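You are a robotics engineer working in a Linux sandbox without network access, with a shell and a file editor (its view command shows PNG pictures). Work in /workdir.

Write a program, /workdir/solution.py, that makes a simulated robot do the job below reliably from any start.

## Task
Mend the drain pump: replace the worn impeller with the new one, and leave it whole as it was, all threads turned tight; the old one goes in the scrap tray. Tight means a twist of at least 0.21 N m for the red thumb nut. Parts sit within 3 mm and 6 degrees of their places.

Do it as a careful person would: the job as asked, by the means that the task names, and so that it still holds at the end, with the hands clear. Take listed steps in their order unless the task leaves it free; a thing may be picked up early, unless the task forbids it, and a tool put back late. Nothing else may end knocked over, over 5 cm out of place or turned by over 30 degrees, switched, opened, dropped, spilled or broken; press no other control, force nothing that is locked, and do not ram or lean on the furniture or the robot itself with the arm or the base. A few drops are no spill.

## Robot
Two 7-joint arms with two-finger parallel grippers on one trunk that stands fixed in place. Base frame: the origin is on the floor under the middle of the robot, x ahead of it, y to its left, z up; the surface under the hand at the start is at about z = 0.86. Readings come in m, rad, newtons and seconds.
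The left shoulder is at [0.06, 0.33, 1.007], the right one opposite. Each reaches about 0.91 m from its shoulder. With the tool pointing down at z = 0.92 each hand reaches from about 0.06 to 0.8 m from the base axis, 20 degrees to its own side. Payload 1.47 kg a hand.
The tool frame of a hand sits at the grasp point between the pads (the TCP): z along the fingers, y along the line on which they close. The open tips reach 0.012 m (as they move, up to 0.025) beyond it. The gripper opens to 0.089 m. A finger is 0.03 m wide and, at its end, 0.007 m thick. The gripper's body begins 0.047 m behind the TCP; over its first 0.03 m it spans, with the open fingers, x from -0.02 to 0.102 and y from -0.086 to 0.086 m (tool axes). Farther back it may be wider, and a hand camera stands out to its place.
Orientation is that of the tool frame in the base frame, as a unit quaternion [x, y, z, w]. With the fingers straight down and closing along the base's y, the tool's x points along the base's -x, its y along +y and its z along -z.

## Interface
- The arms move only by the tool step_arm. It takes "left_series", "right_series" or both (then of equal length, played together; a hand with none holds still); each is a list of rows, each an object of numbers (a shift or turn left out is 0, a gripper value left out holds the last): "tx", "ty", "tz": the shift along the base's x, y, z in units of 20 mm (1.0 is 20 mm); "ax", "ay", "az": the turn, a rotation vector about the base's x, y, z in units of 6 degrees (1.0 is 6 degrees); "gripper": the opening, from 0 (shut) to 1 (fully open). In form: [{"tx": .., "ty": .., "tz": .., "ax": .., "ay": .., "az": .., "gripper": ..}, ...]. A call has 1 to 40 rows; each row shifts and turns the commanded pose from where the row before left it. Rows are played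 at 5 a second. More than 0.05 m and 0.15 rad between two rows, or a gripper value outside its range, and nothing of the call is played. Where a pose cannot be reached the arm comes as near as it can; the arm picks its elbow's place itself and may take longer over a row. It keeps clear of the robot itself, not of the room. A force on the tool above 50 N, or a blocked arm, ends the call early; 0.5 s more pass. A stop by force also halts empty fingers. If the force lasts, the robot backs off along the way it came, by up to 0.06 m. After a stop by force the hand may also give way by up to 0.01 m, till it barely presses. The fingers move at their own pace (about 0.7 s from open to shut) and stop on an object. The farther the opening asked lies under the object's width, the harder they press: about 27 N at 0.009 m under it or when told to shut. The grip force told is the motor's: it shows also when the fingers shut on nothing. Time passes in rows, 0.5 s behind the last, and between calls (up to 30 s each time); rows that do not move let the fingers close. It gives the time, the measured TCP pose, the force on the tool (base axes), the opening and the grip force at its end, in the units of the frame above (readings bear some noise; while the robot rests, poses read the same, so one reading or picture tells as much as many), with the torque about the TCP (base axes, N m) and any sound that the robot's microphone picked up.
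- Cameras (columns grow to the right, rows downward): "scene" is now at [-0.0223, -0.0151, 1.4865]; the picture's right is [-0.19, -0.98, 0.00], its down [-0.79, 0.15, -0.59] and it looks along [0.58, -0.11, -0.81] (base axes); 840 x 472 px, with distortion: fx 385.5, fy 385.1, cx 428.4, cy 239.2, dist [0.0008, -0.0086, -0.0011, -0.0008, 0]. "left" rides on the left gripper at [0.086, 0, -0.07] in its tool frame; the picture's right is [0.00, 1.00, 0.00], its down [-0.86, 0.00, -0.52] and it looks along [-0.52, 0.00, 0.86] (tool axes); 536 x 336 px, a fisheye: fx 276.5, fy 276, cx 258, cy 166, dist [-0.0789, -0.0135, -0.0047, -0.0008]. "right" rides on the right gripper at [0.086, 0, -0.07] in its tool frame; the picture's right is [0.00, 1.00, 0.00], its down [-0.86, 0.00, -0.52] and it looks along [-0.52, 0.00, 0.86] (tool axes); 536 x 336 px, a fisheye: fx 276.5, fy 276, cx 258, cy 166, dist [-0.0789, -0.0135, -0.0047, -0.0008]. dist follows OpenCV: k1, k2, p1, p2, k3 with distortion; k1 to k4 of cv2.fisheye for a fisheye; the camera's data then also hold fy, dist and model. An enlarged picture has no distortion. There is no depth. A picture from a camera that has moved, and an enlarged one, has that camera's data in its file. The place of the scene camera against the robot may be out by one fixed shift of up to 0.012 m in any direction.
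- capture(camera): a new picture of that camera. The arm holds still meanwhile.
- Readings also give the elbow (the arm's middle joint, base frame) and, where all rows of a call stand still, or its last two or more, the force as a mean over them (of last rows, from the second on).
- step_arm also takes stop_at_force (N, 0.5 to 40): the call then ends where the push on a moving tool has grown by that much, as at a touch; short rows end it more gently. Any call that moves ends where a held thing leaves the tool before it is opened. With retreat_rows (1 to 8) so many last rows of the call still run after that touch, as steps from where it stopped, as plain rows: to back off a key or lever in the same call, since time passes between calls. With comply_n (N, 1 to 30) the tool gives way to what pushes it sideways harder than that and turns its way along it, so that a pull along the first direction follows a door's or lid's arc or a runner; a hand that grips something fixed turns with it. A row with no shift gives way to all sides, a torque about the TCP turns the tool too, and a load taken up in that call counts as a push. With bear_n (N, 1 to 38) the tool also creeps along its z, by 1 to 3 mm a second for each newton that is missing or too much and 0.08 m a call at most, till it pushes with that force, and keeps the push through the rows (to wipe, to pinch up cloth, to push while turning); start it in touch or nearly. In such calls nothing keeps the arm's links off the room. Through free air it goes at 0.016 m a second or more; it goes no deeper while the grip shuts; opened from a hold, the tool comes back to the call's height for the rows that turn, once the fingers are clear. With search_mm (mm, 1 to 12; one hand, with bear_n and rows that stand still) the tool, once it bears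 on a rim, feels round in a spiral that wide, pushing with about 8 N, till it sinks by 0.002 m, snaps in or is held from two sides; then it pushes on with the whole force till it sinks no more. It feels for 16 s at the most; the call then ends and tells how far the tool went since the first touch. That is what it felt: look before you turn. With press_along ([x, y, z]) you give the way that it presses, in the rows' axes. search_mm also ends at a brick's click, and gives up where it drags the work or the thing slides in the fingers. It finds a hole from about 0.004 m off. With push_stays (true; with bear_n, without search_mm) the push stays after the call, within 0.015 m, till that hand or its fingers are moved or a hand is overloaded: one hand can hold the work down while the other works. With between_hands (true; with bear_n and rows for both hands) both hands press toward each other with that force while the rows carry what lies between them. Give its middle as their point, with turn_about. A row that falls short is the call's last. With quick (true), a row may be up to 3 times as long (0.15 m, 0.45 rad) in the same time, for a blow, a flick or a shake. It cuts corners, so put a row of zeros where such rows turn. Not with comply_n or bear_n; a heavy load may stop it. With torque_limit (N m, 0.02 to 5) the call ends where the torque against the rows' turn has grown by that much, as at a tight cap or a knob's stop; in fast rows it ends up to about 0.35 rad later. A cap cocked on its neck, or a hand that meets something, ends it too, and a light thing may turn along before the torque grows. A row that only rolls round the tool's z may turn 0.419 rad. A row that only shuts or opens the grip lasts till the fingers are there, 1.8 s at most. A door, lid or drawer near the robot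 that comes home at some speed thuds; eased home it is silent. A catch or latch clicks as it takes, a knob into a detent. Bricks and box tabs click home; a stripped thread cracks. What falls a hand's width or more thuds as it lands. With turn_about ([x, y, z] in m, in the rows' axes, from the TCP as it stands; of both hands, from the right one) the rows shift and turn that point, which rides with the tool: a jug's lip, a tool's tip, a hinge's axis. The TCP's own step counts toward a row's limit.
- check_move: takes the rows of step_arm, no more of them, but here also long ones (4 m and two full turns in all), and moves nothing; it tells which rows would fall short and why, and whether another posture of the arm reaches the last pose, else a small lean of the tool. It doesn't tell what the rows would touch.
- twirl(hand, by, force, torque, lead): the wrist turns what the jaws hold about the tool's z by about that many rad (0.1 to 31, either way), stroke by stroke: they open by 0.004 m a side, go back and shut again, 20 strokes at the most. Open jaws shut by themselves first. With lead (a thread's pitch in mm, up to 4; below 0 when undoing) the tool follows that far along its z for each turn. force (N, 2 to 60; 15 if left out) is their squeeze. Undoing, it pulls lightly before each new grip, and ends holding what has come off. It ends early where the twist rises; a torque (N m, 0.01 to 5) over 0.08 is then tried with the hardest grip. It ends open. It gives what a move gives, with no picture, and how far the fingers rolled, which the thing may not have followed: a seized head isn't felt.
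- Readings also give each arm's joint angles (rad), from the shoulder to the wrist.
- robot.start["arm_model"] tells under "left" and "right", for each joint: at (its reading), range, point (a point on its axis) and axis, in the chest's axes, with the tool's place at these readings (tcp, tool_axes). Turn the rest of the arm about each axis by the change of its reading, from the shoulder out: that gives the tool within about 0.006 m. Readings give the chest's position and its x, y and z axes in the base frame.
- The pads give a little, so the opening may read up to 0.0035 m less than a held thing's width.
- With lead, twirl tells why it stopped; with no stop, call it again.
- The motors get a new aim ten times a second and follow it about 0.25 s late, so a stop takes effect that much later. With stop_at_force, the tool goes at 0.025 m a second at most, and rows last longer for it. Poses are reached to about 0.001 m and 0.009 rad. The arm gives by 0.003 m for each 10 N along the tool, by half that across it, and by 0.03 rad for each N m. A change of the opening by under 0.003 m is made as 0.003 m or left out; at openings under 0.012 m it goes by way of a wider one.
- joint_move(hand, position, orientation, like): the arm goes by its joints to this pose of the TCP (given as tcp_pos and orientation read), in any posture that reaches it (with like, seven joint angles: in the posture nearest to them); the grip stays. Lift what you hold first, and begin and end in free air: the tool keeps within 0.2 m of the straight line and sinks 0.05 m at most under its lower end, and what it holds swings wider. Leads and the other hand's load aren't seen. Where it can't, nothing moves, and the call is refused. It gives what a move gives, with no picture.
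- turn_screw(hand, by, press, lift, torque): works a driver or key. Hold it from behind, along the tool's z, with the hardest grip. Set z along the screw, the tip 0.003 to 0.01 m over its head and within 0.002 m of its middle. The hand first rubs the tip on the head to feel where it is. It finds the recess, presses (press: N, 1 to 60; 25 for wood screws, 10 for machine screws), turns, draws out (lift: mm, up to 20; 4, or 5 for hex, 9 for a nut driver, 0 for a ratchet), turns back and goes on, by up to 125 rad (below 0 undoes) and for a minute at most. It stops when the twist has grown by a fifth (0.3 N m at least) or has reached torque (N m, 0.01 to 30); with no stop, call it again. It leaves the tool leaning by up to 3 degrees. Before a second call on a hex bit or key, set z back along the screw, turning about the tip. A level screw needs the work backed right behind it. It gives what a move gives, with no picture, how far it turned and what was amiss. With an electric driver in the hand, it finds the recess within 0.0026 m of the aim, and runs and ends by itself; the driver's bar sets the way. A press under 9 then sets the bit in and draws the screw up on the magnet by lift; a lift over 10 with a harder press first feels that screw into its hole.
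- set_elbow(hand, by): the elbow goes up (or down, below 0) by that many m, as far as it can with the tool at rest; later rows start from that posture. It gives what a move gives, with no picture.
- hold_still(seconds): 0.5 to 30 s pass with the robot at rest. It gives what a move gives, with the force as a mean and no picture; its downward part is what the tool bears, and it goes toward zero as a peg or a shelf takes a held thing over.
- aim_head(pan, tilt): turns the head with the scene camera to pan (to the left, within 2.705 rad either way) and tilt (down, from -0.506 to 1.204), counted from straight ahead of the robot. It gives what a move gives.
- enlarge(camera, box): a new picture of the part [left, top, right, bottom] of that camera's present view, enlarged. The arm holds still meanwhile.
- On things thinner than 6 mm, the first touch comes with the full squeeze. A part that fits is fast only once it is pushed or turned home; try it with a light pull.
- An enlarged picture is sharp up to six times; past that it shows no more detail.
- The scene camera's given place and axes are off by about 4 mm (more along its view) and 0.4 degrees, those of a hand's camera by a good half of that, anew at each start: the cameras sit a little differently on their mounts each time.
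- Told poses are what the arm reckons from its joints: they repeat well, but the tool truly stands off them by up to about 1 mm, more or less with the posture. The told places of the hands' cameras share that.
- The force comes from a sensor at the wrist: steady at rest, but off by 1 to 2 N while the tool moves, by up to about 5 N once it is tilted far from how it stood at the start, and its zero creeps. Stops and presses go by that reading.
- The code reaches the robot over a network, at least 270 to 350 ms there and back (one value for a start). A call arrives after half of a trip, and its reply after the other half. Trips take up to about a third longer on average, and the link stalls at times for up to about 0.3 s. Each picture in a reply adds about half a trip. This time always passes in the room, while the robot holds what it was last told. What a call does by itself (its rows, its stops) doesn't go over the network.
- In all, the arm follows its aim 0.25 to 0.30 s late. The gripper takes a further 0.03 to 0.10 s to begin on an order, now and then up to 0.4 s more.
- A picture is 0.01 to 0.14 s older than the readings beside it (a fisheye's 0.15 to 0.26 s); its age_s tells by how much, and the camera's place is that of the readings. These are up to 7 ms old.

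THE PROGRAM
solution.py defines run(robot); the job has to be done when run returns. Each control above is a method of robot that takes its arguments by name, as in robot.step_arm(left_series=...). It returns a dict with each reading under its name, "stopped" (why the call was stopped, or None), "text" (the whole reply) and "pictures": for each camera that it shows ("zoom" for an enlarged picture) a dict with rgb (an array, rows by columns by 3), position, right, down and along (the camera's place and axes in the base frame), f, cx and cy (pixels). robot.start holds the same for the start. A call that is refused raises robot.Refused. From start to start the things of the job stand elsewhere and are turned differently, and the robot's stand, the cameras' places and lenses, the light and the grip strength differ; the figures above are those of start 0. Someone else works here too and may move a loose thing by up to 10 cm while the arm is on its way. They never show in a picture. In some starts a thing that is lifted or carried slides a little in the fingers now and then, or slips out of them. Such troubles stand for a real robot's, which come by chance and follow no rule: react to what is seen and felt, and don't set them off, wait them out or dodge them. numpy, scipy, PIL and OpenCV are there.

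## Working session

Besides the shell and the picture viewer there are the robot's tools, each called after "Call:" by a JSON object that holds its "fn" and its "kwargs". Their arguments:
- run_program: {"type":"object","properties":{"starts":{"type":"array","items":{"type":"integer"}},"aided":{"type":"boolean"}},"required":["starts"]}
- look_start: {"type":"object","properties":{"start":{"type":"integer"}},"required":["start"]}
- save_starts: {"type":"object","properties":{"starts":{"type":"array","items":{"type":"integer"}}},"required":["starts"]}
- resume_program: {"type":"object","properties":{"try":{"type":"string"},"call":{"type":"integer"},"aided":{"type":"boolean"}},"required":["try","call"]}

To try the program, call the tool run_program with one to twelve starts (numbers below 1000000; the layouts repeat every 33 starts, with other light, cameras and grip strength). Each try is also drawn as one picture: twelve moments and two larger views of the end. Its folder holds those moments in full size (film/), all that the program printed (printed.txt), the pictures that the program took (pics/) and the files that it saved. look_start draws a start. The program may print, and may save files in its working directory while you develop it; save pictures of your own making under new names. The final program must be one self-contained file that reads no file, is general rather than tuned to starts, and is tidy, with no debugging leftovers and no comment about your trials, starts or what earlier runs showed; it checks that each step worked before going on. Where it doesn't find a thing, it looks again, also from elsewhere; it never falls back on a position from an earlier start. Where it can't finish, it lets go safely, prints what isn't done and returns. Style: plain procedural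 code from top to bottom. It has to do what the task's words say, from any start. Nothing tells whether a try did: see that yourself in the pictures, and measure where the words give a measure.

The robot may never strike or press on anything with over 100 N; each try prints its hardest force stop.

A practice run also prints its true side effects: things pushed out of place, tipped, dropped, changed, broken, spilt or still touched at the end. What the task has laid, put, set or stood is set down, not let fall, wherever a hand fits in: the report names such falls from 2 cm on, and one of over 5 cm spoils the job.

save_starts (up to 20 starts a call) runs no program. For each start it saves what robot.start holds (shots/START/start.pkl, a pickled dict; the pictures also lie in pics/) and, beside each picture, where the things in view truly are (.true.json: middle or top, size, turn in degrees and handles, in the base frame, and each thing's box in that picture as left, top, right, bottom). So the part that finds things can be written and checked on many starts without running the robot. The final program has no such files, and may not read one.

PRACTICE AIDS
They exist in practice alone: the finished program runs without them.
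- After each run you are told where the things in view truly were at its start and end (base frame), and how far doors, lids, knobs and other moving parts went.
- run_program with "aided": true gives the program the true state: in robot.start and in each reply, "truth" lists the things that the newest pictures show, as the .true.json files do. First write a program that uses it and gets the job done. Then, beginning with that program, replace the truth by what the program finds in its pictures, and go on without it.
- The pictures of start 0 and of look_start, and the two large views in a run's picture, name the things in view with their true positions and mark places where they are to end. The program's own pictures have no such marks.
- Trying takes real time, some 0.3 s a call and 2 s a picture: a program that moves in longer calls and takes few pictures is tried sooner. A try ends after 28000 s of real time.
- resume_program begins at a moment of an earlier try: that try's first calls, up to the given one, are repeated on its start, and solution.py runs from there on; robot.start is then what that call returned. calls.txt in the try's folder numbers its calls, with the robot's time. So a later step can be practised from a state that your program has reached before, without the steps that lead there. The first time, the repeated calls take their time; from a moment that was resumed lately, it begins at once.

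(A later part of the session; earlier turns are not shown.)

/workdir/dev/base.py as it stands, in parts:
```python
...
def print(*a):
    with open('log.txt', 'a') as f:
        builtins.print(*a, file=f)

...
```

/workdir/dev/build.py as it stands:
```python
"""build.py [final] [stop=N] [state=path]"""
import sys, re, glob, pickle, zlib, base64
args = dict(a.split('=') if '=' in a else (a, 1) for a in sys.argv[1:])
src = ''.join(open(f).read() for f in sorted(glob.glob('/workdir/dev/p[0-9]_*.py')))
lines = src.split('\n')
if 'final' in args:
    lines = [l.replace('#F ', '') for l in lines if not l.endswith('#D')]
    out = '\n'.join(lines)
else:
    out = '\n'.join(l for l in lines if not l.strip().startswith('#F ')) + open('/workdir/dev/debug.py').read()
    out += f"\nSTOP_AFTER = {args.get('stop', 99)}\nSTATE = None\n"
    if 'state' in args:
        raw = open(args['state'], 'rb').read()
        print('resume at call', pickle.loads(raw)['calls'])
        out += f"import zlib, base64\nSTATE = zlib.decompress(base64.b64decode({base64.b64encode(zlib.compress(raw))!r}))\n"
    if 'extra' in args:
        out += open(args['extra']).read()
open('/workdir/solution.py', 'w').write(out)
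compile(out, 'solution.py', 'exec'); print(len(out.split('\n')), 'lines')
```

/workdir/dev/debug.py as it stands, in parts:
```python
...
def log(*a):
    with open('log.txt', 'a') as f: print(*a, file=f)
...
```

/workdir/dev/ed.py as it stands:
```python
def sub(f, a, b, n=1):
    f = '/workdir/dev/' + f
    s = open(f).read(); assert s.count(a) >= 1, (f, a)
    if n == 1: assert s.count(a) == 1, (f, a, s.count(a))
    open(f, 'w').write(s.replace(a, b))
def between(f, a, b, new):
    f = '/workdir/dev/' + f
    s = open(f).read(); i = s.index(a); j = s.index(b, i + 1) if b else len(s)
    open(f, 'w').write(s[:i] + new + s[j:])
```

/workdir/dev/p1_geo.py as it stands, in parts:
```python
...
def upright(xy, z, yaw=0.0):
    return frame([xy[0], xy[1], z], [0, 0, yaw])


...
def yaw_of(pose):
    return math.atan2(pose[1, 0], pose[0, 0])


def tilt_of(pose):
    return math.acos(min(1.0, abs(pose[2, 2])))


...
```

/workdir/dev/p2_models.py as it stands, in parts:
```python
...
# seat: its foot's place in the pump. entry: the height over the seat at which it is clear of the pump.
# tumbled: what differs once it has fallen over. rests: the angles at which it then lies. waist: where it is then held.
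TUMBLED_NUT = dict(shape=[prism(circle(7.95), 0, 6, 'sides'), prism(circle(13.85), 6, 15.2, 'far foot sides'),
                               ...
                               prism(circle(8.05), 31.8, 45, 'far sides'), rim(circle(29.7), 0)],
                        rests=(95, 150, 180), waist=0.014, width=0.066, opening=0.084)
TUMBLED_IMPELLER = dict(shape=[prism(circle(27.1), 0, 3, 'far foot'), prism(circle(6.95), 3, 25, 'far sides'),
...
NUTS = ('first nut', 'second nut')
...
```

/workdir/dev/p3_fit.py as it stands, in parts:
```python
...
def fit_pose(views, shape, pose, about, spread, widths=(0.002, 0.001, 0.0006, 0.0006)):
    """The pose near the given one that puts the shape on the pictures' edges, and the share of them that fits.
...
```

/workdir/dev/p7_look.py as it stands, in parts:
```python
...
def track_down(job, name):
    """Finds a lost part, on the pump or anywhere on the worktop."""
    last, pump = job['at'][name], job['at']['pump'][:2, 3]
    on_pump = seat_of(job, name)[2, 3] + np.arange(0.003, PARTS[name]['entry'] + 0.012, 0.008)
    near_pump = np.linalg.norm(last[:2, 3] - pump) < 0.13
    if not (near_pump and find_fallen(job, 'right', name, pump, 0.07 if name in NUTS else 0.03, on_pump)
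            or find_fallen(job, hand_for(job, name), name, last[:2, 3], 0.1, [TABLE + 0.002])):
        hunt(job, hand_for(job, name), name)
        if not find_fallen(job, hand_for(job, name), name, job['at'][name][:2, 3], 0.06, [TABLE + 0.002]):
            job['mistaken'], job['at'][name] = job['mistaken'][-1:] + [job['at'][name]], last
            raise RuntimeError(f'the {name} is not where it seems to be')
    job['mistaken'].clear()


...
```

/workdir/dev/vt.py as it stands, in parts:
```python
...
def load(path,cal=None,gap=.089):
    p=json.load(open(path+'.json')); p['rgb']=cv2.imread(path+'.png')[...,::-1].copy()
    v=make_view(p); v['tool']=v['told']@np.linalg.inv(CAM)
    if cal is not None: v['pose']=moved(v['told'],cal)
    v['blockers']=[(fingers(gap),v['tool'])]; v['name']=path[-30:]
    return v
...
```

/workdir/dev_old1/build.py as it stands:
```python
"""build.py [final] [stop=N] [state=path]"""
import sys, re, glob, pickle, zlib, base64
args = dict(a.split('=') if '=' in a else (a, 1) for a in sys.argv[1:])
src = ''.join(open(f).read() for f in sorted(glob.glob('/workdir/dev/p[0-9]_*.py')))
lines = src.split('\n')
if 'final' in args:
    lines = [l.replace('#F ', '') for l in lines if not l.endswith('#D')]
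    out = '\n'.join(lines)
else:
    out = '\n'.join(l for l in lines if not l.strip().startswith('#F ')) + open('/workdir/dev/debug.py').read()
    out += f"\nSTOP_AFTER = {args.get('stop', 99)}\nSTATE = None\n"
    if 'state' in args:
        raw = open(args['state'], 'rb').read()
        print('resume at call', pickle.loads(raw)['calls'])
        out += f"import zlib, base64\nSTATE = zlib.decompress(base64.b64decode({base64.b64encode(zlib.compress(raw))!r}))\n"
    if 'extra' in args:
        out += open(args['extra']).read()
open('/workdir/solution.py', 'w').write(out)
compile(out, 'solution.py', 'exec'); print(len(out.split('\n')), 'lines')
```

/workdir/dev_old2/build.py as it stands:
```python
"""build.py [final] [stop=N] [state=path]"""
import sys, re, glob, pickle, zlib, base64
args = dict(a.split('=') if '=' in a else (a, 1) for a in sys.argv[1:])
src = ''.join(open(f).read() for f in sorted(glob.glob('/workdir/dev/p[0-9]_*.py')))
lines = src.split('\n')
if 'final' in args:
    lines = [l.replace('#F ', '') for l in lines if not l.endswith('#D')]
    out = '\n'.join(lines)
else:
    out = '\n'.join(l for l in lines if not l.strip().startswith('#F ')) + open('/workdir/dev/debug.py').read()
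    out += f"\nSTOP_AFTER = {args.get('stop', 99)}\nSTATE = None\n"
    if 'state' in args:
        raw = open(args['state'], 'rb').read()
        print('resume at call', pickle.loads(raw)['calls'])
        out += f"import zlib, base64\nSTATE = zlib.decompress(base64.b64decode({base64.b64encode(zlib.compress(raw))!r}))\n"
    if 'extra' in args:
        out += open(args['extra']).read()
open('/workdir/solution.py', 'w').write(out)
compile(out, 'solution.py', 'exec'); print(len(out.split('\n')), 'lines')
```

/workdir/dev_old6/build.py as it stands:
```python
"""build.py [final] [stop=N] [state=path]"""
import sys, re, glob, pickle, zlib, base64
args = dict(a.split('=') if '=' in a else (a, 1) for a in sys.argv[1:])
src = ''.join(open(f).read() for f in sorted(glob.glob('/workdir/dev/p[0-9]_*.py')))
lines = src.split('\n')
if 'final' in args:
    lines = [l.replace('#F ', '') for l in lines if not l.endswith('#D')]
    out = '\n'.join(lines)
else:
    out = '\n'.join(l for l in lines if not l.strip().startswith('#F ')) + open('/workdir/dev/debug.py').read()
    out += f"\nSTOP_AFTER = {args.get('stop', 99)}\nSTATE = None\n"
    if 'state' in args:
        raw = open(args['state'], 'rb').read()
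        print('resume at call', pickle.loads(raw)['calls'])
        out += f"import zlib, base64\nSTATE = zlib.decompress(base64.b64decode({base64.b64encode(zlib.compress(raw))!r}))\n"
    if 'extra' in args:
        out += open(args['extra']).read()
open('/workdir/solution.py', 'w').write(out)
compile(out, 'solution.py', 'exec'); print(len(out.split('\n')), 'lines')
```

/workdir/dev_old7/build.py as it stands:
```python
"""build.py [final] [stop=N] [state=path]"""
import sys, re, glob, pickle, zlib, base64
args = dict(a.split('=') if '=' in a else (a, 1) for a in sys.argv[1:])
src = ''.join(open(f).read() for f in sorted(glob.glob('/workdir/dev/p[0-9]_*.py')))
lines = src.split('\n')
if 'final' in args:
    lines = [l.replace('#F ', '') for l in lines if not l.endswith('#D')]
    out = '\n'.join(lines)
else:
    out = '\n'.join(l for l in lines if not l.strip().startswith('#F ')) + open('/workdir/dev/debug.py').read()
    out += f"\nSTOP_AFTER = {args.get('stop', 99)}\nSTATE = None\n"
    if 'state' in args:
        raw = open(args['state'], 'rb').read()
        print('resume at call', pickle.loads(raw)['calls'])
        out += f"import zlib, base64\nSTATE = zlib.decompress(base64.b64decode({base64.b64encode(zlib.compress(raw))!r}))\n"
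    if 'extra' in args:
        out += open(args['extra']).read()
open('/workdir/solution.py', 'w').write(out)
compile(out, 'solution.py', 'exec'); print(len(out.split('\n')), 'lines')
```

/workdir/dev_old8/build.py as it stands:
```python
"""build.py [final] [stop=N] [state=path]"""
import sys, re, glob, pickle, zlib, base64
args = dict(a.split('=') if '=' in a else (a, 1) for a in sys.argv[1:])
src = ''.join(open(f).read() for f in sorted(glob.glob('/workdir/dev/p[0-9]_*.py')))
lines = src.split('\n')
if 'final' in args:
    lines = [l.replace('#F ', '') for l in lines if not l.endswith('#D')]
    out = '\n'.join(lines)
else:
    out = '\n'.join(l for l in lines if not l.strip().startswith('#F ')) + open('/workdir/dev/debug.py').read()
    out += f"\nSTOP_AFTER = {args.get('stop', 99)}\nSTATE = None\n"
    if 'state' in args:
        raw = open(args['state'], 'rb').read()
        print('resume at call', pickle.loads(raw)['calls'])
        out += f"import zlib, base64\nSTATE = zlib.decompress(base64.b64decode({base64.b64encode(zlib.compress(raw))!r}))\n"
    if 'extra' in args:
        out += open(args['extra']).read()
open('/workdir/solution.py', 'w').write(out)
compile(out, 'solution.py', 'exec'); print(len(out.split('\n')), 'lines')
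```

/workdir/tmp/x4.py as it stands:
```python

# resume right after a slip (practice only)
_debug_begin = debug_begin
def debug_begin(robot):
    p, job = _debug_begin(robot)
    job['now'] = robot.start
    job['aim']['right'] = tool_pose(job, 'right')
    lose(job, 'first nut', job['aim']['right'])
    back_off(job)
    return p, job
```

```bash
cd /workdir; cat > tmp/e.py <<'EOF'
from ed import *
sub('p2_models.py', 'rests=(95, 150, 180)', 'rests=(63, 95, 150, 180)')
sub('p2_models.py', 'rests: the angles at which it then lies.', 'rests: the angles at which it then lies or hangs.')
sub('p7_look.py', "0.07 if name in NUTS else 0.03", "0.03 if name == 'cover' else 0.07")
EOF
cd dev; PYTHONPATH=. python ../tmp/e.py; cd ..; sed "s/NAME/strainer/" tmp/x4.tpl > tmp/x4.py; python dev/build.py stop=7 state=runs/051_start416/state7.pkl extra=tmp/x4.py
f=runs/051_start415/log.txt; grep -nE "^lowered|^rubbed|^searched|^height|^wring|TROUBLE|inspect cover|hold cover|slid cover" $f | tail -32 | cut -c1-160;  f=runs/051_start421/log.txt; grep -B7 "does not come out" $f | cut -c1-190
```

```text
resume at call 272
1975 lines
223:height worn impeller 0.2
313:lowered new impeller 0 15.8
315:searched new impeller 0 -0.4
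317:rubbed new impeller 0 -0.5
324:height new impeller 2.2
345:lowered strainer 0 7.7
347:searched strainer 0 -0.4
349:rubbed strainer 0 -0.4
356:height strainer 0.3
367:!!!!! TROUBLE put back the cover the fingers missed the cover ['put_in:1505', 'fetch:1413', 'pick_up:1354', 'close_on:1318']
374:!!!!! TROUBLE put back the cover the cover is out of reach of the right hand ['put_in:1505', 'fetch:1413', 'pick_up:1346', 'find:1192']
395:  <53> hold cover share=0.89 at=[419.5, 123.4, 896.2] yaw=-122.0 tilt=0.0 err=[2.6, -3.0, -1.8] dyaw=-0.0 truetilt=0
416:  <57> hold cover share=0.69 at=[519.6, -71.4, 1030.6] yaw=-82.7 tilt=0.5 err=[1.2, -0.5, -0.4] dyaw=0.3 truetilt=0
420:lowered cover 0 1.6
422:rubbed cover 0 0.6
428:  <59> inspect cover share=0.73 at=[549.0, -66.1, 938.2] yaw=-83.1 tilt=0.5 err=[0.6, -1.6, -0.8] dyaw=-0.1 truetilt=1
429:height cover 0.2
452:lowered first nut 0 20.6
454:searched first nut 0 6.2
517:height first nut 0.9
534:lowered second nut 0 6.1
578:height second nut -0.2
583:height second nut -0.2
603:wring second nut 0.29
609:height first nut 0.8
616:wring first nut 0.43
622:height second nut -0.5
629:wring second nut 0.48
635:height first nut 0.9
644:wring first nut 0.42
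650:height first nut 0.7
654:height second nut -0.3
  [216] t=480 r n=5 p=[320.0, -67.8, 967.1] yaw=99.7 e=[-0.4, 0.2, 0.1] F=[0.1, -0.5, 0.2] T=[0.09, 0.0, 0.02] g=31.9 {'stop_at_force': 6} 
  [217] t=482 r n=2 p=[320.5, -67.6, 967.1] yaw=99.7 e=[0.3, 0.3, 0.0] F=[0.0, -0.7, -0.1] T=[0.14, -0.08, 0.01] g=13.9  
  [218] t=483 r n=7 p=[320.5, -67.8, 969.6] yaw=99.7 e=[0.0, 0.0, 0.0] F=[-0.7, -2.1, 3.9] T=[0.08, 0.06, 0.01] g=13.9 {'stop_at_force': 7} stopped in row 3 (right hand): the force on the to
  [219] t=484 r n=2 p=[320.8, -67.4, 968.7] yaw=99.7 e=[0.6, 0.5, 1.6] F=[0.4, -2.4, 5.5] T=[0.02, 0.0, -0.01] g=13.9 {'stop_at_force': 5} 
  [220] t=486 r n=2 p=[320.8, -67.4, 968.7] yaw=99.7 e=[0.3, 0.2, 0.7] F=[0.2, -0.9, 0.3] T=[0.14, 0.02, 0.01] g=31.9  
  [221] t=488 r n=3 p=[319.7, -67.9, 994.5] yaw=99.7 e=[-0.8, -0.3, -3.5] F=[0.1, -0.9, -0.1] T=[0.13, -0.01, 0.01] g=31.9  
  [222] t=489 r n=1 p=[320.8, -67.4, 996.9] yaw=99.7 e=[0.3, 0.2, -1.1] F=[0.1, -0.8, -0.2] T=[0.12, 0.0, 0.01] g=31.9  
!!!!! TROUBLE put the worn impeller in the tray the worn impeller does not come out ['scrap_worn:1811', 'take_out:1428', 'draw_out:1441']
```

Call:
{"fn": "resume_program", "kwargs": {"try": "051_start416", "call": 282, "aided": true}}

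```text
start 416: the program ran to its end; ended at 805 s after 65 calls; force stops 0; side effects: none; picture: runs/052_start416/film.png
truly, at the start (base frame, m): drain pump motor middle [0.367, -0.077, 0.934], turned -132.0 degrees; new impeller middle [0.346, 0.117, 0.877], turned 107.0 degrees; pump cover middle [0.359, -0.07, 0.976], turned -132.0 degrees; red thumb nut middle [0.403, -0.038, 0.995], turned -132.0 degrees; red thumb nut middle [0.332, -0.117, 0.995], turned -132.0 degrees; drain scrap top [0.485, 0.11, 0.864], turned 90.0 degrees; spares dish middle [0.346, 0.117, 0.866], turned 107.0 degrees; scrap tray middle [0.485, 0.11, 0.866], turned 90.0 degrees; button back middle [0.579, 0.029, 0.862], turned 90.0 degrees; silver bangle middle [0.6, 0.14, 0.864], turned 90.0 degrees; button back middle [0.568, -0.016, 0.862], turned 90.0 degrees; folded glasses middle [0.6, 0.28, 0.881], turned -100.0 degrees; button back middle [0.576, -0.106, 0.862], turned 90.0 degrees; cloth button shell middle [0.622, 0.002, 0.862], turned 90.0 degrees; cloth button shell middle [0.638, 0.048, 0.862], turned 90.0 degrees; button back middle [0.597, -0.049, 0.862], turned 90.0 degrees
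truly, at the end (base frame, m): drain pump motor middle [0.368, -0.077, 0.934], turned -132.0 degrees; new impeller middle [0.368, -0.077, 0.943], turned 49.0 degrees; lint strainer middle [0.368, -0.076, 0.953], turned -178.0 degrees; pump cover middle [0.496, -0.221, 0.898], turned -66.0 degrees; red thumb nut middle [0.324, -0.22, 0.868], turned 176.0 degrees; red thumb nut middle [0.341, -0.285, 0.868], turned -162.0 degrees; worn impeller middle [0.486, 0.11, 0.877], turned 163.0 degrees; drain scrap top [0.485, 0.11, 0.864], turned 90.0 degrees; pump leaflet middle [0.386, -0.581, 0.993], turned -96.0 degrees; ironing press dial middle [0.519, 0.61, 0.893], turned to 0.0 degrees (shut 0.0, open 150.0)
truly, parts that move: ironing press dial turns from 0 (shut) to 150 (open) degrees: 0 at the start, 0 to 0 on the way, 0 at the end; button press ram slides from 0 (shut) to 92 (open) mm: -0 at the start, -0 to -0 on the way, -0 at the end; ultrasonic cleaner start button slides from 0 (shut) to 3 (open) mm: -0 at the start, -0 to -0 on the way, -0 at the end
```

```bash
cd /workdir; grep -E "^option|TROUBLE|^DROP|^laid|^lowered" runs/052_start416/log.txt | cut -c1-100 | tr '\n' ';'; echo; python - <<'EOF'
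import glob,re
rows=[]
for f in sorted(glob.glob('/workdir/runs/0[345]*/log.txt')):
    s=open(f).read()
    if 'rubbed cover' not in s: continue
    i=s.rindex('rubbed cover'); t=s[i:]
    lo=re.findall(r'(?:lowered|searched) cover \d (\S+)', s); ru=re.findall(r'rubbed cover \d (\S+)', t)
    ins=re.findall(r'inspect cover .* tilt=(\S+) .*truetilt=(\d+)', t); h=re.findall(r'height cover (\S+)', t)
    n1=re.findall(r'height first nut (\S+)', t); n2=re.findall(r'height second nut (\S+)', t)
    if ins: rows.append((float(ru[0]), f.split('/')[3].replace('start',''), lo[-1], ins[0], h[0], n1[-1:], n2[-1:]))
rows.sort()
print(len(rows), [r[0] for r in rows])
for r in rows:
    if r[0]>-0.1 or r[3][1]!='0' or float(r[3][0])>0.3: print(*r)
EOF
sed -n 417,427p runs/051_start415/log.txt | cut -c1-170; sed -n 495,514p runs/051_start415/log.txt | grep "g=2" | cut -c1-140
```

```text
DROP fits 0.35 0.87 62;DROP fits 0.33 0.79 64;option -0.0055 [ 0.332 -0.115  0.986] twist 24 slant 0;option 0.0074 [ 0.392 -0.252  0.888] twist -43 slant 52;laid strainer [ 0.3962 -0.2534  0.866 ] 12 -3.0;DROP fits 0.86 0.35 0;DROP fits 0.77 0.3 0;lowered strainer 0 0.7;
63 [-1.5, -1.5, -1.2, -1.1, -1.0, -1.0, -0.9, -0.8, -0.7, -0.7, -0.7, -0.7, -0.6, -0.6, -0.5, -0.5, -0.5, -0.5, -0.4, -0.4, -0.4, -0.4, -0.4, -0.4, -0.3, -0.3, -0.2, -0.2, -0.2, -0.2, -0.2, -0.2, -0.1, -0.1, -0.1, -0.1, 0.0, -0.0, -0.0, 0.0, 0.1, 0.1, 0.1, 0.1, 0.2, 0.3, 0.3, 0.4, 0.4, 0.4, 0.4, 0.5, 0.5, 0.6, 0.6, 0.6, 0.7, 0.9, 0.9, 1.0, 1.2, 2.2, 2.5]
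-1.1 051_419 0.8 ('0.5', '0') -0.4 ['0.4'] ['-0.3']
0.0 038_275 0.0 ('0.1', '0') -0.2 ['-0.5'] ['-0.3']
-0.0 051_408 -0.0 ('0.2', '0') -0.6 ['0.0'] ['-0.4']
-0.0 051_412 0.1 ('0.1', '0') 0.3 ['0.2'] ['-0.0']
0.0 051_414 1.9 ('0.1', '0') -0.6 ['-0.2'] ['-0.5']
0.1 030_148 0.3 ('0.0', '0') -0.1 ['-4.2'] ['-5.1']
0.1 030_180 1.2 ('0.0', '0') 0.0 ['-5.9'] ['-0.4']
0.1 032_257 0.3 ('0.1', '0') -0.0 ['-0.5'] ['-0.2']
0.1 046_301 -0.1 ('0.2', '0') -0.1 ['0.0'] ['-0.1']
0.2 031_202 2.4 ('0.2', '0') 0.2 ['0.2'] ['-0.1']
0.3 030_134 0.4 ('0.0', '0') -0.4 ['0.3'] []
0.3 046_309 0.0 ('0.0', '0') -0.3 ['0.4'] ['0.1']
0.4 031_198 1.7 ('0.4', '1') 0.1 ['-0.4'] ['0.1']
0.4 032_263 1.4 ('0.7', '1') -0.4 ['0.1'] ['-0.3']
0.4 046_303 1.6 ('0.6', '1') 0.2 ['0.0'] ['0.1']
0.4 046_308 1.4 ('0.4', '1') -0.0 ['-3.5'] ['-0.6']
0.5 031_212 1.4 ('0.4', '1') 0.2 ['-0.2'] ['-0.3']
0.5 046_305 1.6 ('0.9', '1') 0.5 ['-0.5'] ['0.4']
0.6 046_300 1.5 ('0.7', '1') -0.4 ['0.0'] ['0.7']
0.6 046_304 1.3 ('0.5', '1') 0.3 ['2.2'] ['-0.3']
0.6 051_415 1.6 ('0.5', '1') 0.2 ['0.7'] ['-0.3']
0.7 030_187 0.8 ('0.1', '0') 0.1 ['-0.1'] ['1.8']
0.9 031_216 1.9 ('0.6', '1') 0.1 ['1.0'] ['1.8']
0.9 038_288 2.1 ('0.4', '1') 0.3 ['-0.7'] ['-0.4']
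1.0 038_294 2.0 ('0.5', '1') -0.0 ['0.3'] ['0.3']
1.2 030_149 2.0 ('0.4', '1') -0.1 ['-0.1'] ['-0.2']
2.2 030_133 2.3 ('0.2', '0') -0.2 ['0.4'] ['-0.0']
2.5 038_269 2.5 ('0.0', '0') 2.2 ['-0.5'] ['-0.0']
  [360] t=775 r n=20 p=[550.0, -66.2, 1042.9] yaw=6.1 e=[0.6, 0.3, -0.9] F=[0.2, 1.1, -0.1] T=[-0.16, 0.01, -0.01] g=25.8 {'stop_at_force': 5} 
  [361] t=776 r n=1 p=[549.7, -66.2, 1043.9] yaw=6.1 e=[0.3, 0.3, 0.1] F=[0.1, 1.0, -0.2] T=[-0.15, 0.02, -0.01] g=25.8  
  [362] t=780 r n=19 p=[549.7, -66.1, 1015.4] yaw=6.1 e=[0.0, 0.0, 0.0] F=[0.3, 1.0, 0.5] T=[-0.15, 0.05, 0.01] g=25.8 {'stop_at_force': 4} stopped in row 16 (right hand)
lowered cover 0 1.6
  [363] t=785 r n=19 p=[549.9, -66.5, 1014.4] yaw=6.0 e=[0.0, 0.0, 0.0] F=[-2.0, -0.9, 5.8] T=[0.1, 0.17, -0.04] g=25.8 {'bear_n': 8} 
rubbed cover 0 0.6
  [364] t=787 r n=2 p=[549.8, -66.4, 1014.5] yaw=6.0 e=[-0.1, 0.1, 0.1] F=[0.2, 0.9, 0.7] T=[-0.14, 0.04, -0.01] g=44.5  
  [365] t=788 r n=3 p=[549.7, -66.3, 1039.3] yaw=6.0 e=[-0.2, 0.2, -5.1] F=[0.4, 1.0, 0.5] T=[-0.15, 0.07, 0.0] g=44.5  
  [366] t=789 r n=1 p=[549.0, -66.4, 1043.2] yaw=6.0 e=[-0.9, 0.1, -1.2] F=[0.3, 0.8, 0.7] T=[-0.11, 0.04, -0.01] g=44.5  
  [367] t=790 r n=1 p=[538.6, -67.8, 1074.4] yaw=6.5 e=[-0.3, -0.5, -0.6] F=[0.2, 0.7, 0.8] T=[-0.11, 0.01, -0.01] g=44.5  
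  <58> glance pump share=0.64 at=[548.8, -66.3, 859.4] yaw=-83.4 tilt=0.1 err=[0.7, -0.5, -0.6] dyaw=-0.4 truetilt=0
  [430] t=924 r n=6 p=[541.4, -13.7, 1015.6] yaw=61.8 e=[-1.0, -0.1, -0.2] F=[-2.5, -0.4, 0.6] T=[-0.08, 0.08, 0.24] g=28.1  
  [432] t=929 r n=6 p=[542.0, -12.6, 1015.3] yaw=62.5 e=[-0.7, 1.6, -0.3] F=[-1.0, 2.6, 0.6] T=[-0.12, 0.02, 0.49] g=27.4  
  [434] t=934 r n=6 p=[541.8, -13.3, 1015.4] yaw=62.6 e=[-0.6, 0.1, 0.1] F=[0.1, 1.0, 0.3] T=[-0.11, 0.08, 0.51] g=27.4  
  [436] t=938 r n=6 p=[542.3, -12.2, 1014.9] yaw=62.4 e=[-0.2, 1.7, -0.1] F=[0.6, 3.6, 0.2] T=[-0.08, 0.12, 0.4] g=27.4  
  [438] t=943 r n=6 p=[541.6, -13.7, 1015.2] yaw=62.4 e=[-1.0, 0.4, -0.2] F=[-3.5, -0.2, 0.7] T=[-0.02, 0.13, 0.44] g=27.4  
  [440] t=948 r n=6 p=[541.8, -12.8, 1014.9] yaw=62.5 e=[-0.5, 0.6, -0.3] F=[-1.7, 1.6, 0.7] T=[-0.11, 0.04, 0.36] g=27.4  
  [442] t=952 r n=6 p=[541.9, -13.3, 1014.6] yaw=62.7 e=[-0.5, 0.4, -0.7] F=[-1.8, 0.8, 0.5] T=[-0.19, -0.01, 0.47] g=27.4  
  [444] t=956 r n=6 p=[541.6, -13.3, 1015.1] yaw=62.3 e=[-1.0, 0.4, 0.1] F=[-2.1, 1.0, 0.7] T=[-0.2, 0.13, 0.37] g=27.4  
  [446] t=961 r n=6 p=[541.5, -13.2, 1015.2] yaw=63.1 e=[-0.9, 1.1, 0.0] F=[-2.2, 1.3, 0.7] T=[-0.19, 0.11, 0.36] g=27.4  
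```

```bash
cd /workdir; cat > solution.py <<'EOF'
import math, numpy as np
from scipy.spatial.transform import Rotation
def row(shift=(0, 0, 0), turn=(0, 0, 0)):
    values = np.append(np.array(shift) / 0.02, np.degrees(turn) / 6)
    return dict(zip(('tx', 'ty', 'tz', 'ax', 'ay', 'az'), map(float, values)))
def heading(a): return np.array([math.cos(a), math.sin(a)])
def run(robot):
    st = {}
    def play(rows, **o):
        st['now'] = robot.step_arm(right_series=rows, **o); return np.array(st['now']['right_tcp_pos'])
    def tilt():
        return [t['tilt'] for t in robot.capture(camera='right')['truth'] if 'cover' in t['name']]
    def rub(push, radius, rock=0.0):
        path = [min(radius, radius / 5 * k) * heading(k * math.pi / 4) for k in range(19)] + [np.zeros(2)]
        return play([row([*(b - a), 0], rock * np.array([(b - a)[1], -(b - a)[0], 0])) for a, b in zip(path, path[1:])], bear_n=push)
    home = np.array(robot.start['right_tcp_pos']); R0 = Rotation.from_quat(robot.start['right_orientation'])
    p = rub(3, 0.0016); z1 = p[2]; p = play([row()] * 3, bear_n=6)
    print('first', round(home[2] * 1000, 1), round(z1 * 1000, 1), round(p[2] * 1000, 1), tilt())
    for name, v in dict(firm=(8, 0.0016), light=(3, 0.0016), wide=(3, 0.0025), rock=(4, 0.001, 25)).items():
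        out = []
        for k in range(6):
            p = play([row([0, 0, 0.003])] * 2)
            goal = home + [*(0.0008 * heading(k * math.pi / 3)), 0.004]
            lean = 0.012 * np.array([*heading(k * math.pi / 3 - math.pi / 2), 0])
            p = play([row(goal - p, (Rotation.from_rotvec(lean) * R0 * Rotation.from_quat(st['now']['right_orientation']).inv()).as_rotvec()), row()])
            play([row([0, 0, -0.002])] * 5, stop_at_force=4)
            z0 = play([row()] * 3, bear_n=6)[2]
            rub(*v); p = play([row()] * 3, bear_n=6)
            out.append(f'{z0 * 1000 - 1013:.1f}>{p[2] * 1000 - 1013:.1f}{tilt()}')
        print(name, *out)
EOF
```

```text
(no output)
```

Call:
{"fn": "resume_program", "kwargs": {"try": "051_start415", "call": 362, "aided": true}}

```text
start 415: the program ran to its end; ended at 1075 s after 171 calls; force stops 0; side effects: drain cover is still touched; picture: runs/053_start415/film.png
truly, at the start (base frame, m): drain pump motor middle [0.548, -0.065, 0.934], turned -84.0 degrees; new impeller middle [0.557, 0.281, 0.877], turned 99.0 degrees; pump cover middle [0.537, -0.066, 0.976], turned -84.0 degrees; red thumb nut middle [0.542, -0.013, 0.995], turned -84.0 degrees; red thumb nut middle [0.554, -0.118, 0.995], turned -84.0 degrees; drain scrap top [0.586, 0.12, 0.864], turned 82.0 degrees; pump leaflet middle [0.501, -0.406, 0.993], turned -89.0 degrees
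truly, at the end (base frame, m): drain pump motor middle [0.542, -0.069, 0.934], turned -83.0 degrees; new impeller middle [0.542, -0.069, 0.943], turned -21.0 degrees; pump cover middle [0.531, -0.07, 0.977], turned -82.0 degrees; red thumb nut middle [0.451, 0.037, 0.868], turned -97.0 degrees; red thumb nut middle [0.396, 0.029, 0.868], turned -166.0 degrees; worn impeller middle [0.586, 0.118, 0.877], turned 166.0 degrees; drain scrap top [0.586, 0.12, 0.864], turned 82.0 degrees; button back middle [0.676, -0.006, 0.862], turned 90.0 degrees; button back middle [0.697, 0.051, 0.862], turned 90.0 degrees; scrap tray middle [0.586, 0.12, 0.866], turned 82.0 degrees; empty bobbin middle [0.74, -0.1, 0.866], turned 90.0 degrees; button back middle [0.668, 0.084, 0.862], turned 90.0 degrees; empty bobbin middle [0.74, -0.135, 0.866], turned 90.0 degrees; cloth button shell middle [0.731, 0.017, 0.862], turned 90.0 degrees; empty bobbin middle [0.74, -0.17, 0.866], turned 90.0 degrees; red thread spool middle [0.73, -0.23, 0.885], turned 90.0 degrees
truly, parts that move: button press ram slides from 0 (shut) to 92 (open) mm: -0 at the start, -0 to -0 on the way, -0 at the end
first 1015.5 1014.0 1013.8 [0]
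firm 2.6>2.5[0] 3.0>2.6[0] 2.4>2.4[1] 2.0>0.1[0] 0.3>0.1[0] 2.2>-0.1[0]
light 1.7>-0.1[0] 3.3>1.4[1] 2.3>1.2[1] 1.8>-0.4[0] -0.3>-0.4[0] 3.0>2.8[0]
wide 2.5>-0.5[0] 3.0>-0.1[0] 1.4>-0.4[0] 1.4>-0.8[0] 9.2>1.1[0] 2.2>1.2[2]
rock 2.0>-0.2[0] 2.4>1.0[1] 1.9>1.2[1] 0.1>-0.2[1] -0.5>-0.6[0] 8.5>1.4[1]
```

```bash
cd /workdir; cat > solution.py <<'EOF'
import math, numpy as np
from scipy.spatial.transform import Rotation
def row(shift=(0, 0, 0), turn=(0, 0, 0)):
    values = np.append(np.array(shift) / 0.02, np.degrees(turn) / 6)
    return dict(zip(('tx', 'ty', 'tz', 'ax', 'ay', 'az'), map(float, values)))
def heading(a): return np.array([math.cos(a), math.sin(a)])
def run(robot):
    st = {}
    def play(rows, **o):
        st['now'] = robot.step_arm(right_series=rows, **o); return np.array(st['now']['right_tcp_pos'])
    def state():
        t = [t for t in robot.capture(camera='right')['truth'] if 'cover' in t['name']][0]
        return t['tilt'], round(t['centre'][2] * 1000) - 976
    def rub(push, radius, n=19):
        path = [min(radius, radius / 5 * k) * heading(k * math.pi / 4) for k in range(n)] + [np.zeros(2)]
        return play([row([*(b - a), 0]) for a, b in zip(path, path[1:])], **(dict(bear_n=push) if push else {}))
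    R0 = Rotation.from_quat(robot.start['right_orientation'])
    def rehome():
        for i in range(5):
            if state() == (0, 0): break
            rub(3, 0.003)
        play([row()] * 4, comply_n=1)
        return play([row()] * 3, bear_n=4), i
    home, _ = rehome()
    variants = dict(firm=(8, 0.0016), light=(3, 0.0016), wide=(3, 0.0026), feather=(1.5, 0.0026))
    out = {n: [] for n in variants}
    for k in range(8):
        for name, v in variants.items():
            p = play([row([0, 0, 0.003])] * 2)
            goal = home + [*(0.001 * heading(k * 3 * math.pi / 4)), 0.006]
            lean = 0.01 * np.array([*heading(k * 3 * math.pi / 4 - math.pi / 2), 0])
            p = play([row(goal - p, (Rotation.from_rotvec(lean) * R0 * Rotation.from_quat(st['now']['right_orientation']).inv()).as_rotvec()), row()])
            z0 = play([row([0, 0, -0.002])] * 5, stop_at_force=4)[2]
            rub(*v); p = play([row()] * 3, bear_n=6)
            s = state(); old = home
            home, i = rehome()
            out[name].append(f'{(z0 - home[2]) * 1000:.1f}>{(p[2] - home[2]) * 1000:.1f}' + ('' if s == (0, 0) else f'!{s[0]}{s[1]}r{i}') + f'/d{np.linalg.norm((home - old)[:2]) * 1000:.0f}')
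    for n in out: print(n, *out[n])
EOF
```

```text
(no output)
```

Call:
{"fn": "resume_program", "kwargs": {"try": "051_start415", "call": 362, "aided": true}}

```text
start 415: the program ran to its end; ended at 1380 s after 348 calls; force stops 0; side effects: drain cover is still touched; picture: runs/054_start415/film.png
truly, at the start (base frame, m): drain pump motor middle [0.548, -0.065, 0.934], turned -84.0 degrees; new impeller middle [0.557, 0.281, 0.877], turned 99.0 degrees; pump cover middle [0.537, -0.066, 0.976], turned -84.0 degrees; red thumb nut middle [0.542, -0.013, 0.995], turned -84.0 degrees; red thumb nut middle [0.554, -0.118, 0.995], turned -84.0 degrees; drain scrap top [0.586, 0.12, 0.864], turned 82.0 degrees; pump leaflet middle [0.501, -0.406, 0.993], turned -89.0 degrees
truly, at the end (base frame, m): drain pump motor middle [0.545, -0.071, 0.934], turned -82.0 degrees; new impeller middle [0.546, -0.07, 0.943], turned -20.0 degrees; lint strainer middle [0.546, -0.07, 0.953], turned -82.0 degrees; pump cover middle [0.534, -0.072, 0.976], turned -82.0 degrees; red thumb nut middle [0.451, 0.037, 0.868], turned -97.0 degrees; red thumb nut middle [0.396, 0.029, 0.868], turned -166.0 degrees; worn impeller middle [0.586, 0.118, 0.877], turned 166.0 degrees; drain scrap top [0.586, 0.12, 0.864], turned 82.0 degrees; button back middle [0.676, -0.006, 0.862], turned 90.0 degrees; empty bobbin middle [0.74, -0.1, 0.866], turned 90.0 degrees; button back middle [0.697, 0.051, 0.862], turned 90.0 degrees; scrap tray middle [0.586, 0.12, 0.866], turned 82.0 degrees; button back middle [0.668, 0.084, 0.862], turned 90.0 degrees; empty bobbin middle [0.74, -0.135, 0.866], turned 90.0 degrees; cloth button shell middle [0.731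, 0.017, 0.862], turned 90.0 degrees; empty bobbin middle [0.74, -0.17, 0.866], turned 90.0 degrees
firm 2.2>2.1!02r1/d0 3.5>3.0!03r3/d1 4.8>2.1!12r1/d1 2.9>2.4!03r4/d0 2.1>2.0!12r1/d1 1.9>0.0/d0 3.0>1.8!12r2/d0 2.3>1.9!02r1/d0
light 5.6>2.0!02r1/d0 2.9>2.9!03r1/d1 0.2>0.0/d1 2.2>0.1/d1 2.3>2.3!02r1/d1 0.1>0.0/d1 4.8>0.0/d0 2.4>0.1/d1
wide 4.7>0.0/d1 2.0>0.0/d0 2.4>0.0/d1 2.0>0.0/d0 6.3>0.1/d1 2.2>0.1/d0 2.2>0.0/d0 1.8>-0.1/d1
feather 5.0>2.0!12r4/d1 2.1>1.9!02r2/d0 4.2>2.0!02r1/d0 3.3>1.1!11r2/d0 2.1>0.1/d1 9.2>2.3!02r1/d4 4.7>2.2!02r1/d1 0.2>0.1/d2
```

```bash
cd /workdir; sed -i 's/variants = dict(.*/variants = dict(a3_26=(3, 0.0026), b4_26=(4, 0.0026), c5_33=(5, 0.0033), d35_33=(3.5, 0.0033))/' solution.py; grep -B1 "^lowered cover" runs/051_start419/log.txt | cut -c1-100; grep -h "inspect strainer" runs/0[345]*/log.txt | sed -E 's/.*at=\[[^,]*,[^,]*, ([^]]*)\].*err=\[[^,]*,[^,]*, ([^]]*)\].*truetilt=(.*)/\1 \2 \3/' | awk 'NF==3{printf "%d/%s\n", $1-$2+0.5, $3}' | sort | uniq -c | tr '\n' ';'; grep -h "inspect new imp" runs/0[345]*/log.txt | sed -E 's/.*at=\[[^,]*,[^,]*, ([^]]*)\].*err=\[[^,]*,[^,]*, ([^]]*)\].*truetilt=(.*)/\1 \2 \3/' | awk 'NF==3{printf "%d/%s\n", $1-$2+0.5, $3}' | sort | uniq -c | tr '\n' ';'
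```

```text
  [302] t=656 r n=19 p=[346.1, -167.2, 1016.7] yaw=2.3 e=[0.0, 0.0, 0.0] F=[-0.1, 1.3, -1.0] T=[-0.1
lowered cover 0 0.8
    140 930/0;     65 930/0;      2 931/3;
```

Call:
{"fn": "resume_program", "kwargs": {"try": "051_start419", "call": 302, "aided": true}}

```text
start 419: the program ran to its end; ended at 1231 s after 330 calls; force stops 0; side effects: drain cover is still touched; picture: runs/055_start419/film.png
truly, at the start (base frame, m): drain pump motor middle [0.347, -0.166, 0.934], turned -88.0 degrees; new impeller middle [0.354, 0.11, 0.877], turned 105.0 degrees; pump cover middle [0.336, -0.167, 0.976], turned -88.0 degrees; red thumb nut middle [0.345, -0.113, 0.995], turned -88.0 degrees; red thumb nut middle [0.349, -0.219, 0.995], turned -88.0 degrees; drain scrap top [0.489, -0.056, 0.864], turned -79.0 degrees; pump leaflet middle [0.391, -0.571, 0.993], turned -95.0 degrees; spares dish middle [0.354, 0.11, 0.866], turned 105.0 degrees; scrap tray middle [0.489, -0.056, 0.866], turned -79.0 degrees; button back middle [0.568, -0.016, 0.862], turned 90.0 degrees
truly, at the end (base frame, m): drain pump motor middle [0.336, -0.165, 0.934], turned -91.0 degrees; new impeller middle [0.336, -0.165, 0.943], turned 90.0 degrees; pump cover middle [0.325, -0.165, 0.976], turned -91.0 degrees; red thumb nut middle [0.381, 0.005, 0.868], turned -169.0 degrees; red thumb nut middle [0.324, -0.027, 0.868], turned -152.0 degrees; worn impeller middle [0.49, -0.056, 0.877], turned -142.0 degrees; drain scrap top [0.489, -0.056, 0.864], turned -79.0 degrees; scrap tray middle [0.489, -0.056, 0.866], turned -79.0 degrees; button back middle [0.576, -0.106, 0.862], turned 90.0 degrees; button back middle [0.568, -0.016, 0.862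], turned 90.0 degrees; spares dish middle [0.354, 0.11, 0.866], turned 105.0 degrees; button back middle [0.597, -0.049, 0.862], turned 90.0 degrees; empty bobbin middle [0.64, -0.2, 0.866], turned 90.0 degrees; cloth button shell middle [0.631, -0.083, 0.862], turned 90.0 degrees; empty bobbin middle [0.64, -0.235, 0.866], turned 90.0 degrees; button back middle [0.579, 0.029, 0.862], turned 90.0 degrees
truly, parts that move: ironing press dial turns from 0 (shut) to 150 (open) degrees: 0 at the start, 0 to 0 on the way, 0 at the end; button press ram slides from 0 (shut) to 92 (open) mm: -0 at the start, -0 to -0 on the way, -0 at the end
a3_26 2.3>0.0/d1 3.6>0.0/d0 6.3>0.0/d0 7.1>0.0/d0 2.9>0.1!10r2/d1 10.4>0.0/d1 3.8>1.4!11r1/d1 4.1>0.1!10r1/d0
b4_26 3.1>0.2/d1 4.4>0.0/d0 2.3>0.0/d0 2.5>0.0/d1 14.1>1.7!02r4/d1 3.3>0.0/d0 3.1>0.0/d0 0.0>-0.1/d0
c5_33 4.1>0.0/d1 2.5>2.3!02r1/d0 2.4>0.0/d1 5.0>0.0/d1 8.5>0.0/d0 2.5>0.0/d0 3.3>0.0/d0 8.8>0.0!11r4/d2
d35_33 3.1>0.0/d1 3.5>0.6!02r4/d1 1.9>0.0/d0 4.8>0.1/d0 1.6>0.0/d1 2.2>0.0/d1 9.1>0.0/d2 2.2>-0.1/d1
```

```bash
cd /workdir; python dev/build.py final; cat > tmp/cv.py <<'EOF'
import sys, glob, pickle, cv2, numpy as np, math
sys.path.insert(0, '/workdir')
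from solution import *
from multiprocessing import Pool
def one(p):
    f = open(p, 'rb'); out = []; last = None
    while 1:
        try: r = pickle.load(f)
        except Exception: break
        if r['tag'] == 'glance' and r['name'] == 'pump': last = r
        if r['tag'] == 'inspect' and r['name'] == 'cover' and r['share'] > 0.6:
            t = [t for t in r['truth'] if t['name'] == 'pump cover']
            if not t: continue
            v = dict(r['view']); v['rgb'] = cv2.imdecode(r['jpg'], 1)[..., ::-1].copy()
            v['soft'] = cv2.GaussianBlur(np.sqrt(v['rgb'].astype(np.float32) + 12), (0, 0), 0.8)
            p0 = upright(r['pose'][:2, 3], 0.938, yaw_of(r['pose']))
            a, s = fit_pose([v], r['shape'], p0, p0, [0.0005, 0.0005, 0.002, 0.02, 0.02, 0.01])
            out.append((p.split('/')[3], t[0]['tilt'], round(t[0]['centre'][2] * 1000) - 976, round(math.degrees(tilt_of(r['pose'])), 2), round(math.degrees(tilt_of(a)), 2), round(a[2, 3] * 1000 - 938, 1)))
    return out
R = sum(Pool(4).map(one, sorted(glob.glob('/workdir/runs/0[345]*/rec.pkl'))), [])
ok = np.array([r[3:] for r in R if r[1] == 0 and r[2] == 0])
print(len(ok), 'seated pct 50/90/97/100', np.percentile(ok, [50, 90, 97, 100], axis=0).round(2).T.tolist())
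print([r for r in R if r[1] or r[2]])
EOF
python tmp/cv.py
```

```text
1876 lines
125 seated pct 50/90/97/100 [[0.11, 0.21, 0.29, 0.49], [0.14, 0.26, 0.3, 0.5], [0.0, 0.4, 0.6, 1.0]]
[('030_start149', 1, 1, 0.43, 1.28, np.float64(0.8)), ('031_start198', 1, 1, 0.38, 1.23, np.float64(0.3)), ('031_start212', 1, 1, 0.39, 0.98, np.float64(0.6)), ('031_start216', 1, 1, 0.65, 1.38, np.float64(0.8)), ('032_start263', 1, 1, 0.7, 1.19, np.float64(0.3)), ('038_start269', 0, 2, 0.03, 0.06, np.float64(2.2)), ('038_start288', 1, 1, 0.42, 1.32, np.float64(0.8)), ('038_start294', 1, 1, 0.49, 0.88, np.float64(0.3)), ('046_start300', 1, 1, 0.66, 1.35, np.float64(0.3)), ('046_start303', 1, 1, 0.63, 1.11, np.float64(0.9)), ('046_start304', 1, 1, 0.48, 1.1, np.float64(0.6)), ('046_start305', 1, 1, 0.86, 1.13, np.float64(0.6)), ('046_start308', 1, 1, 0.41, 1.09, np.float64(0.7)), ('051_start415', 1, 1, 0.46, 1.1, np.float64(0.7))]
```

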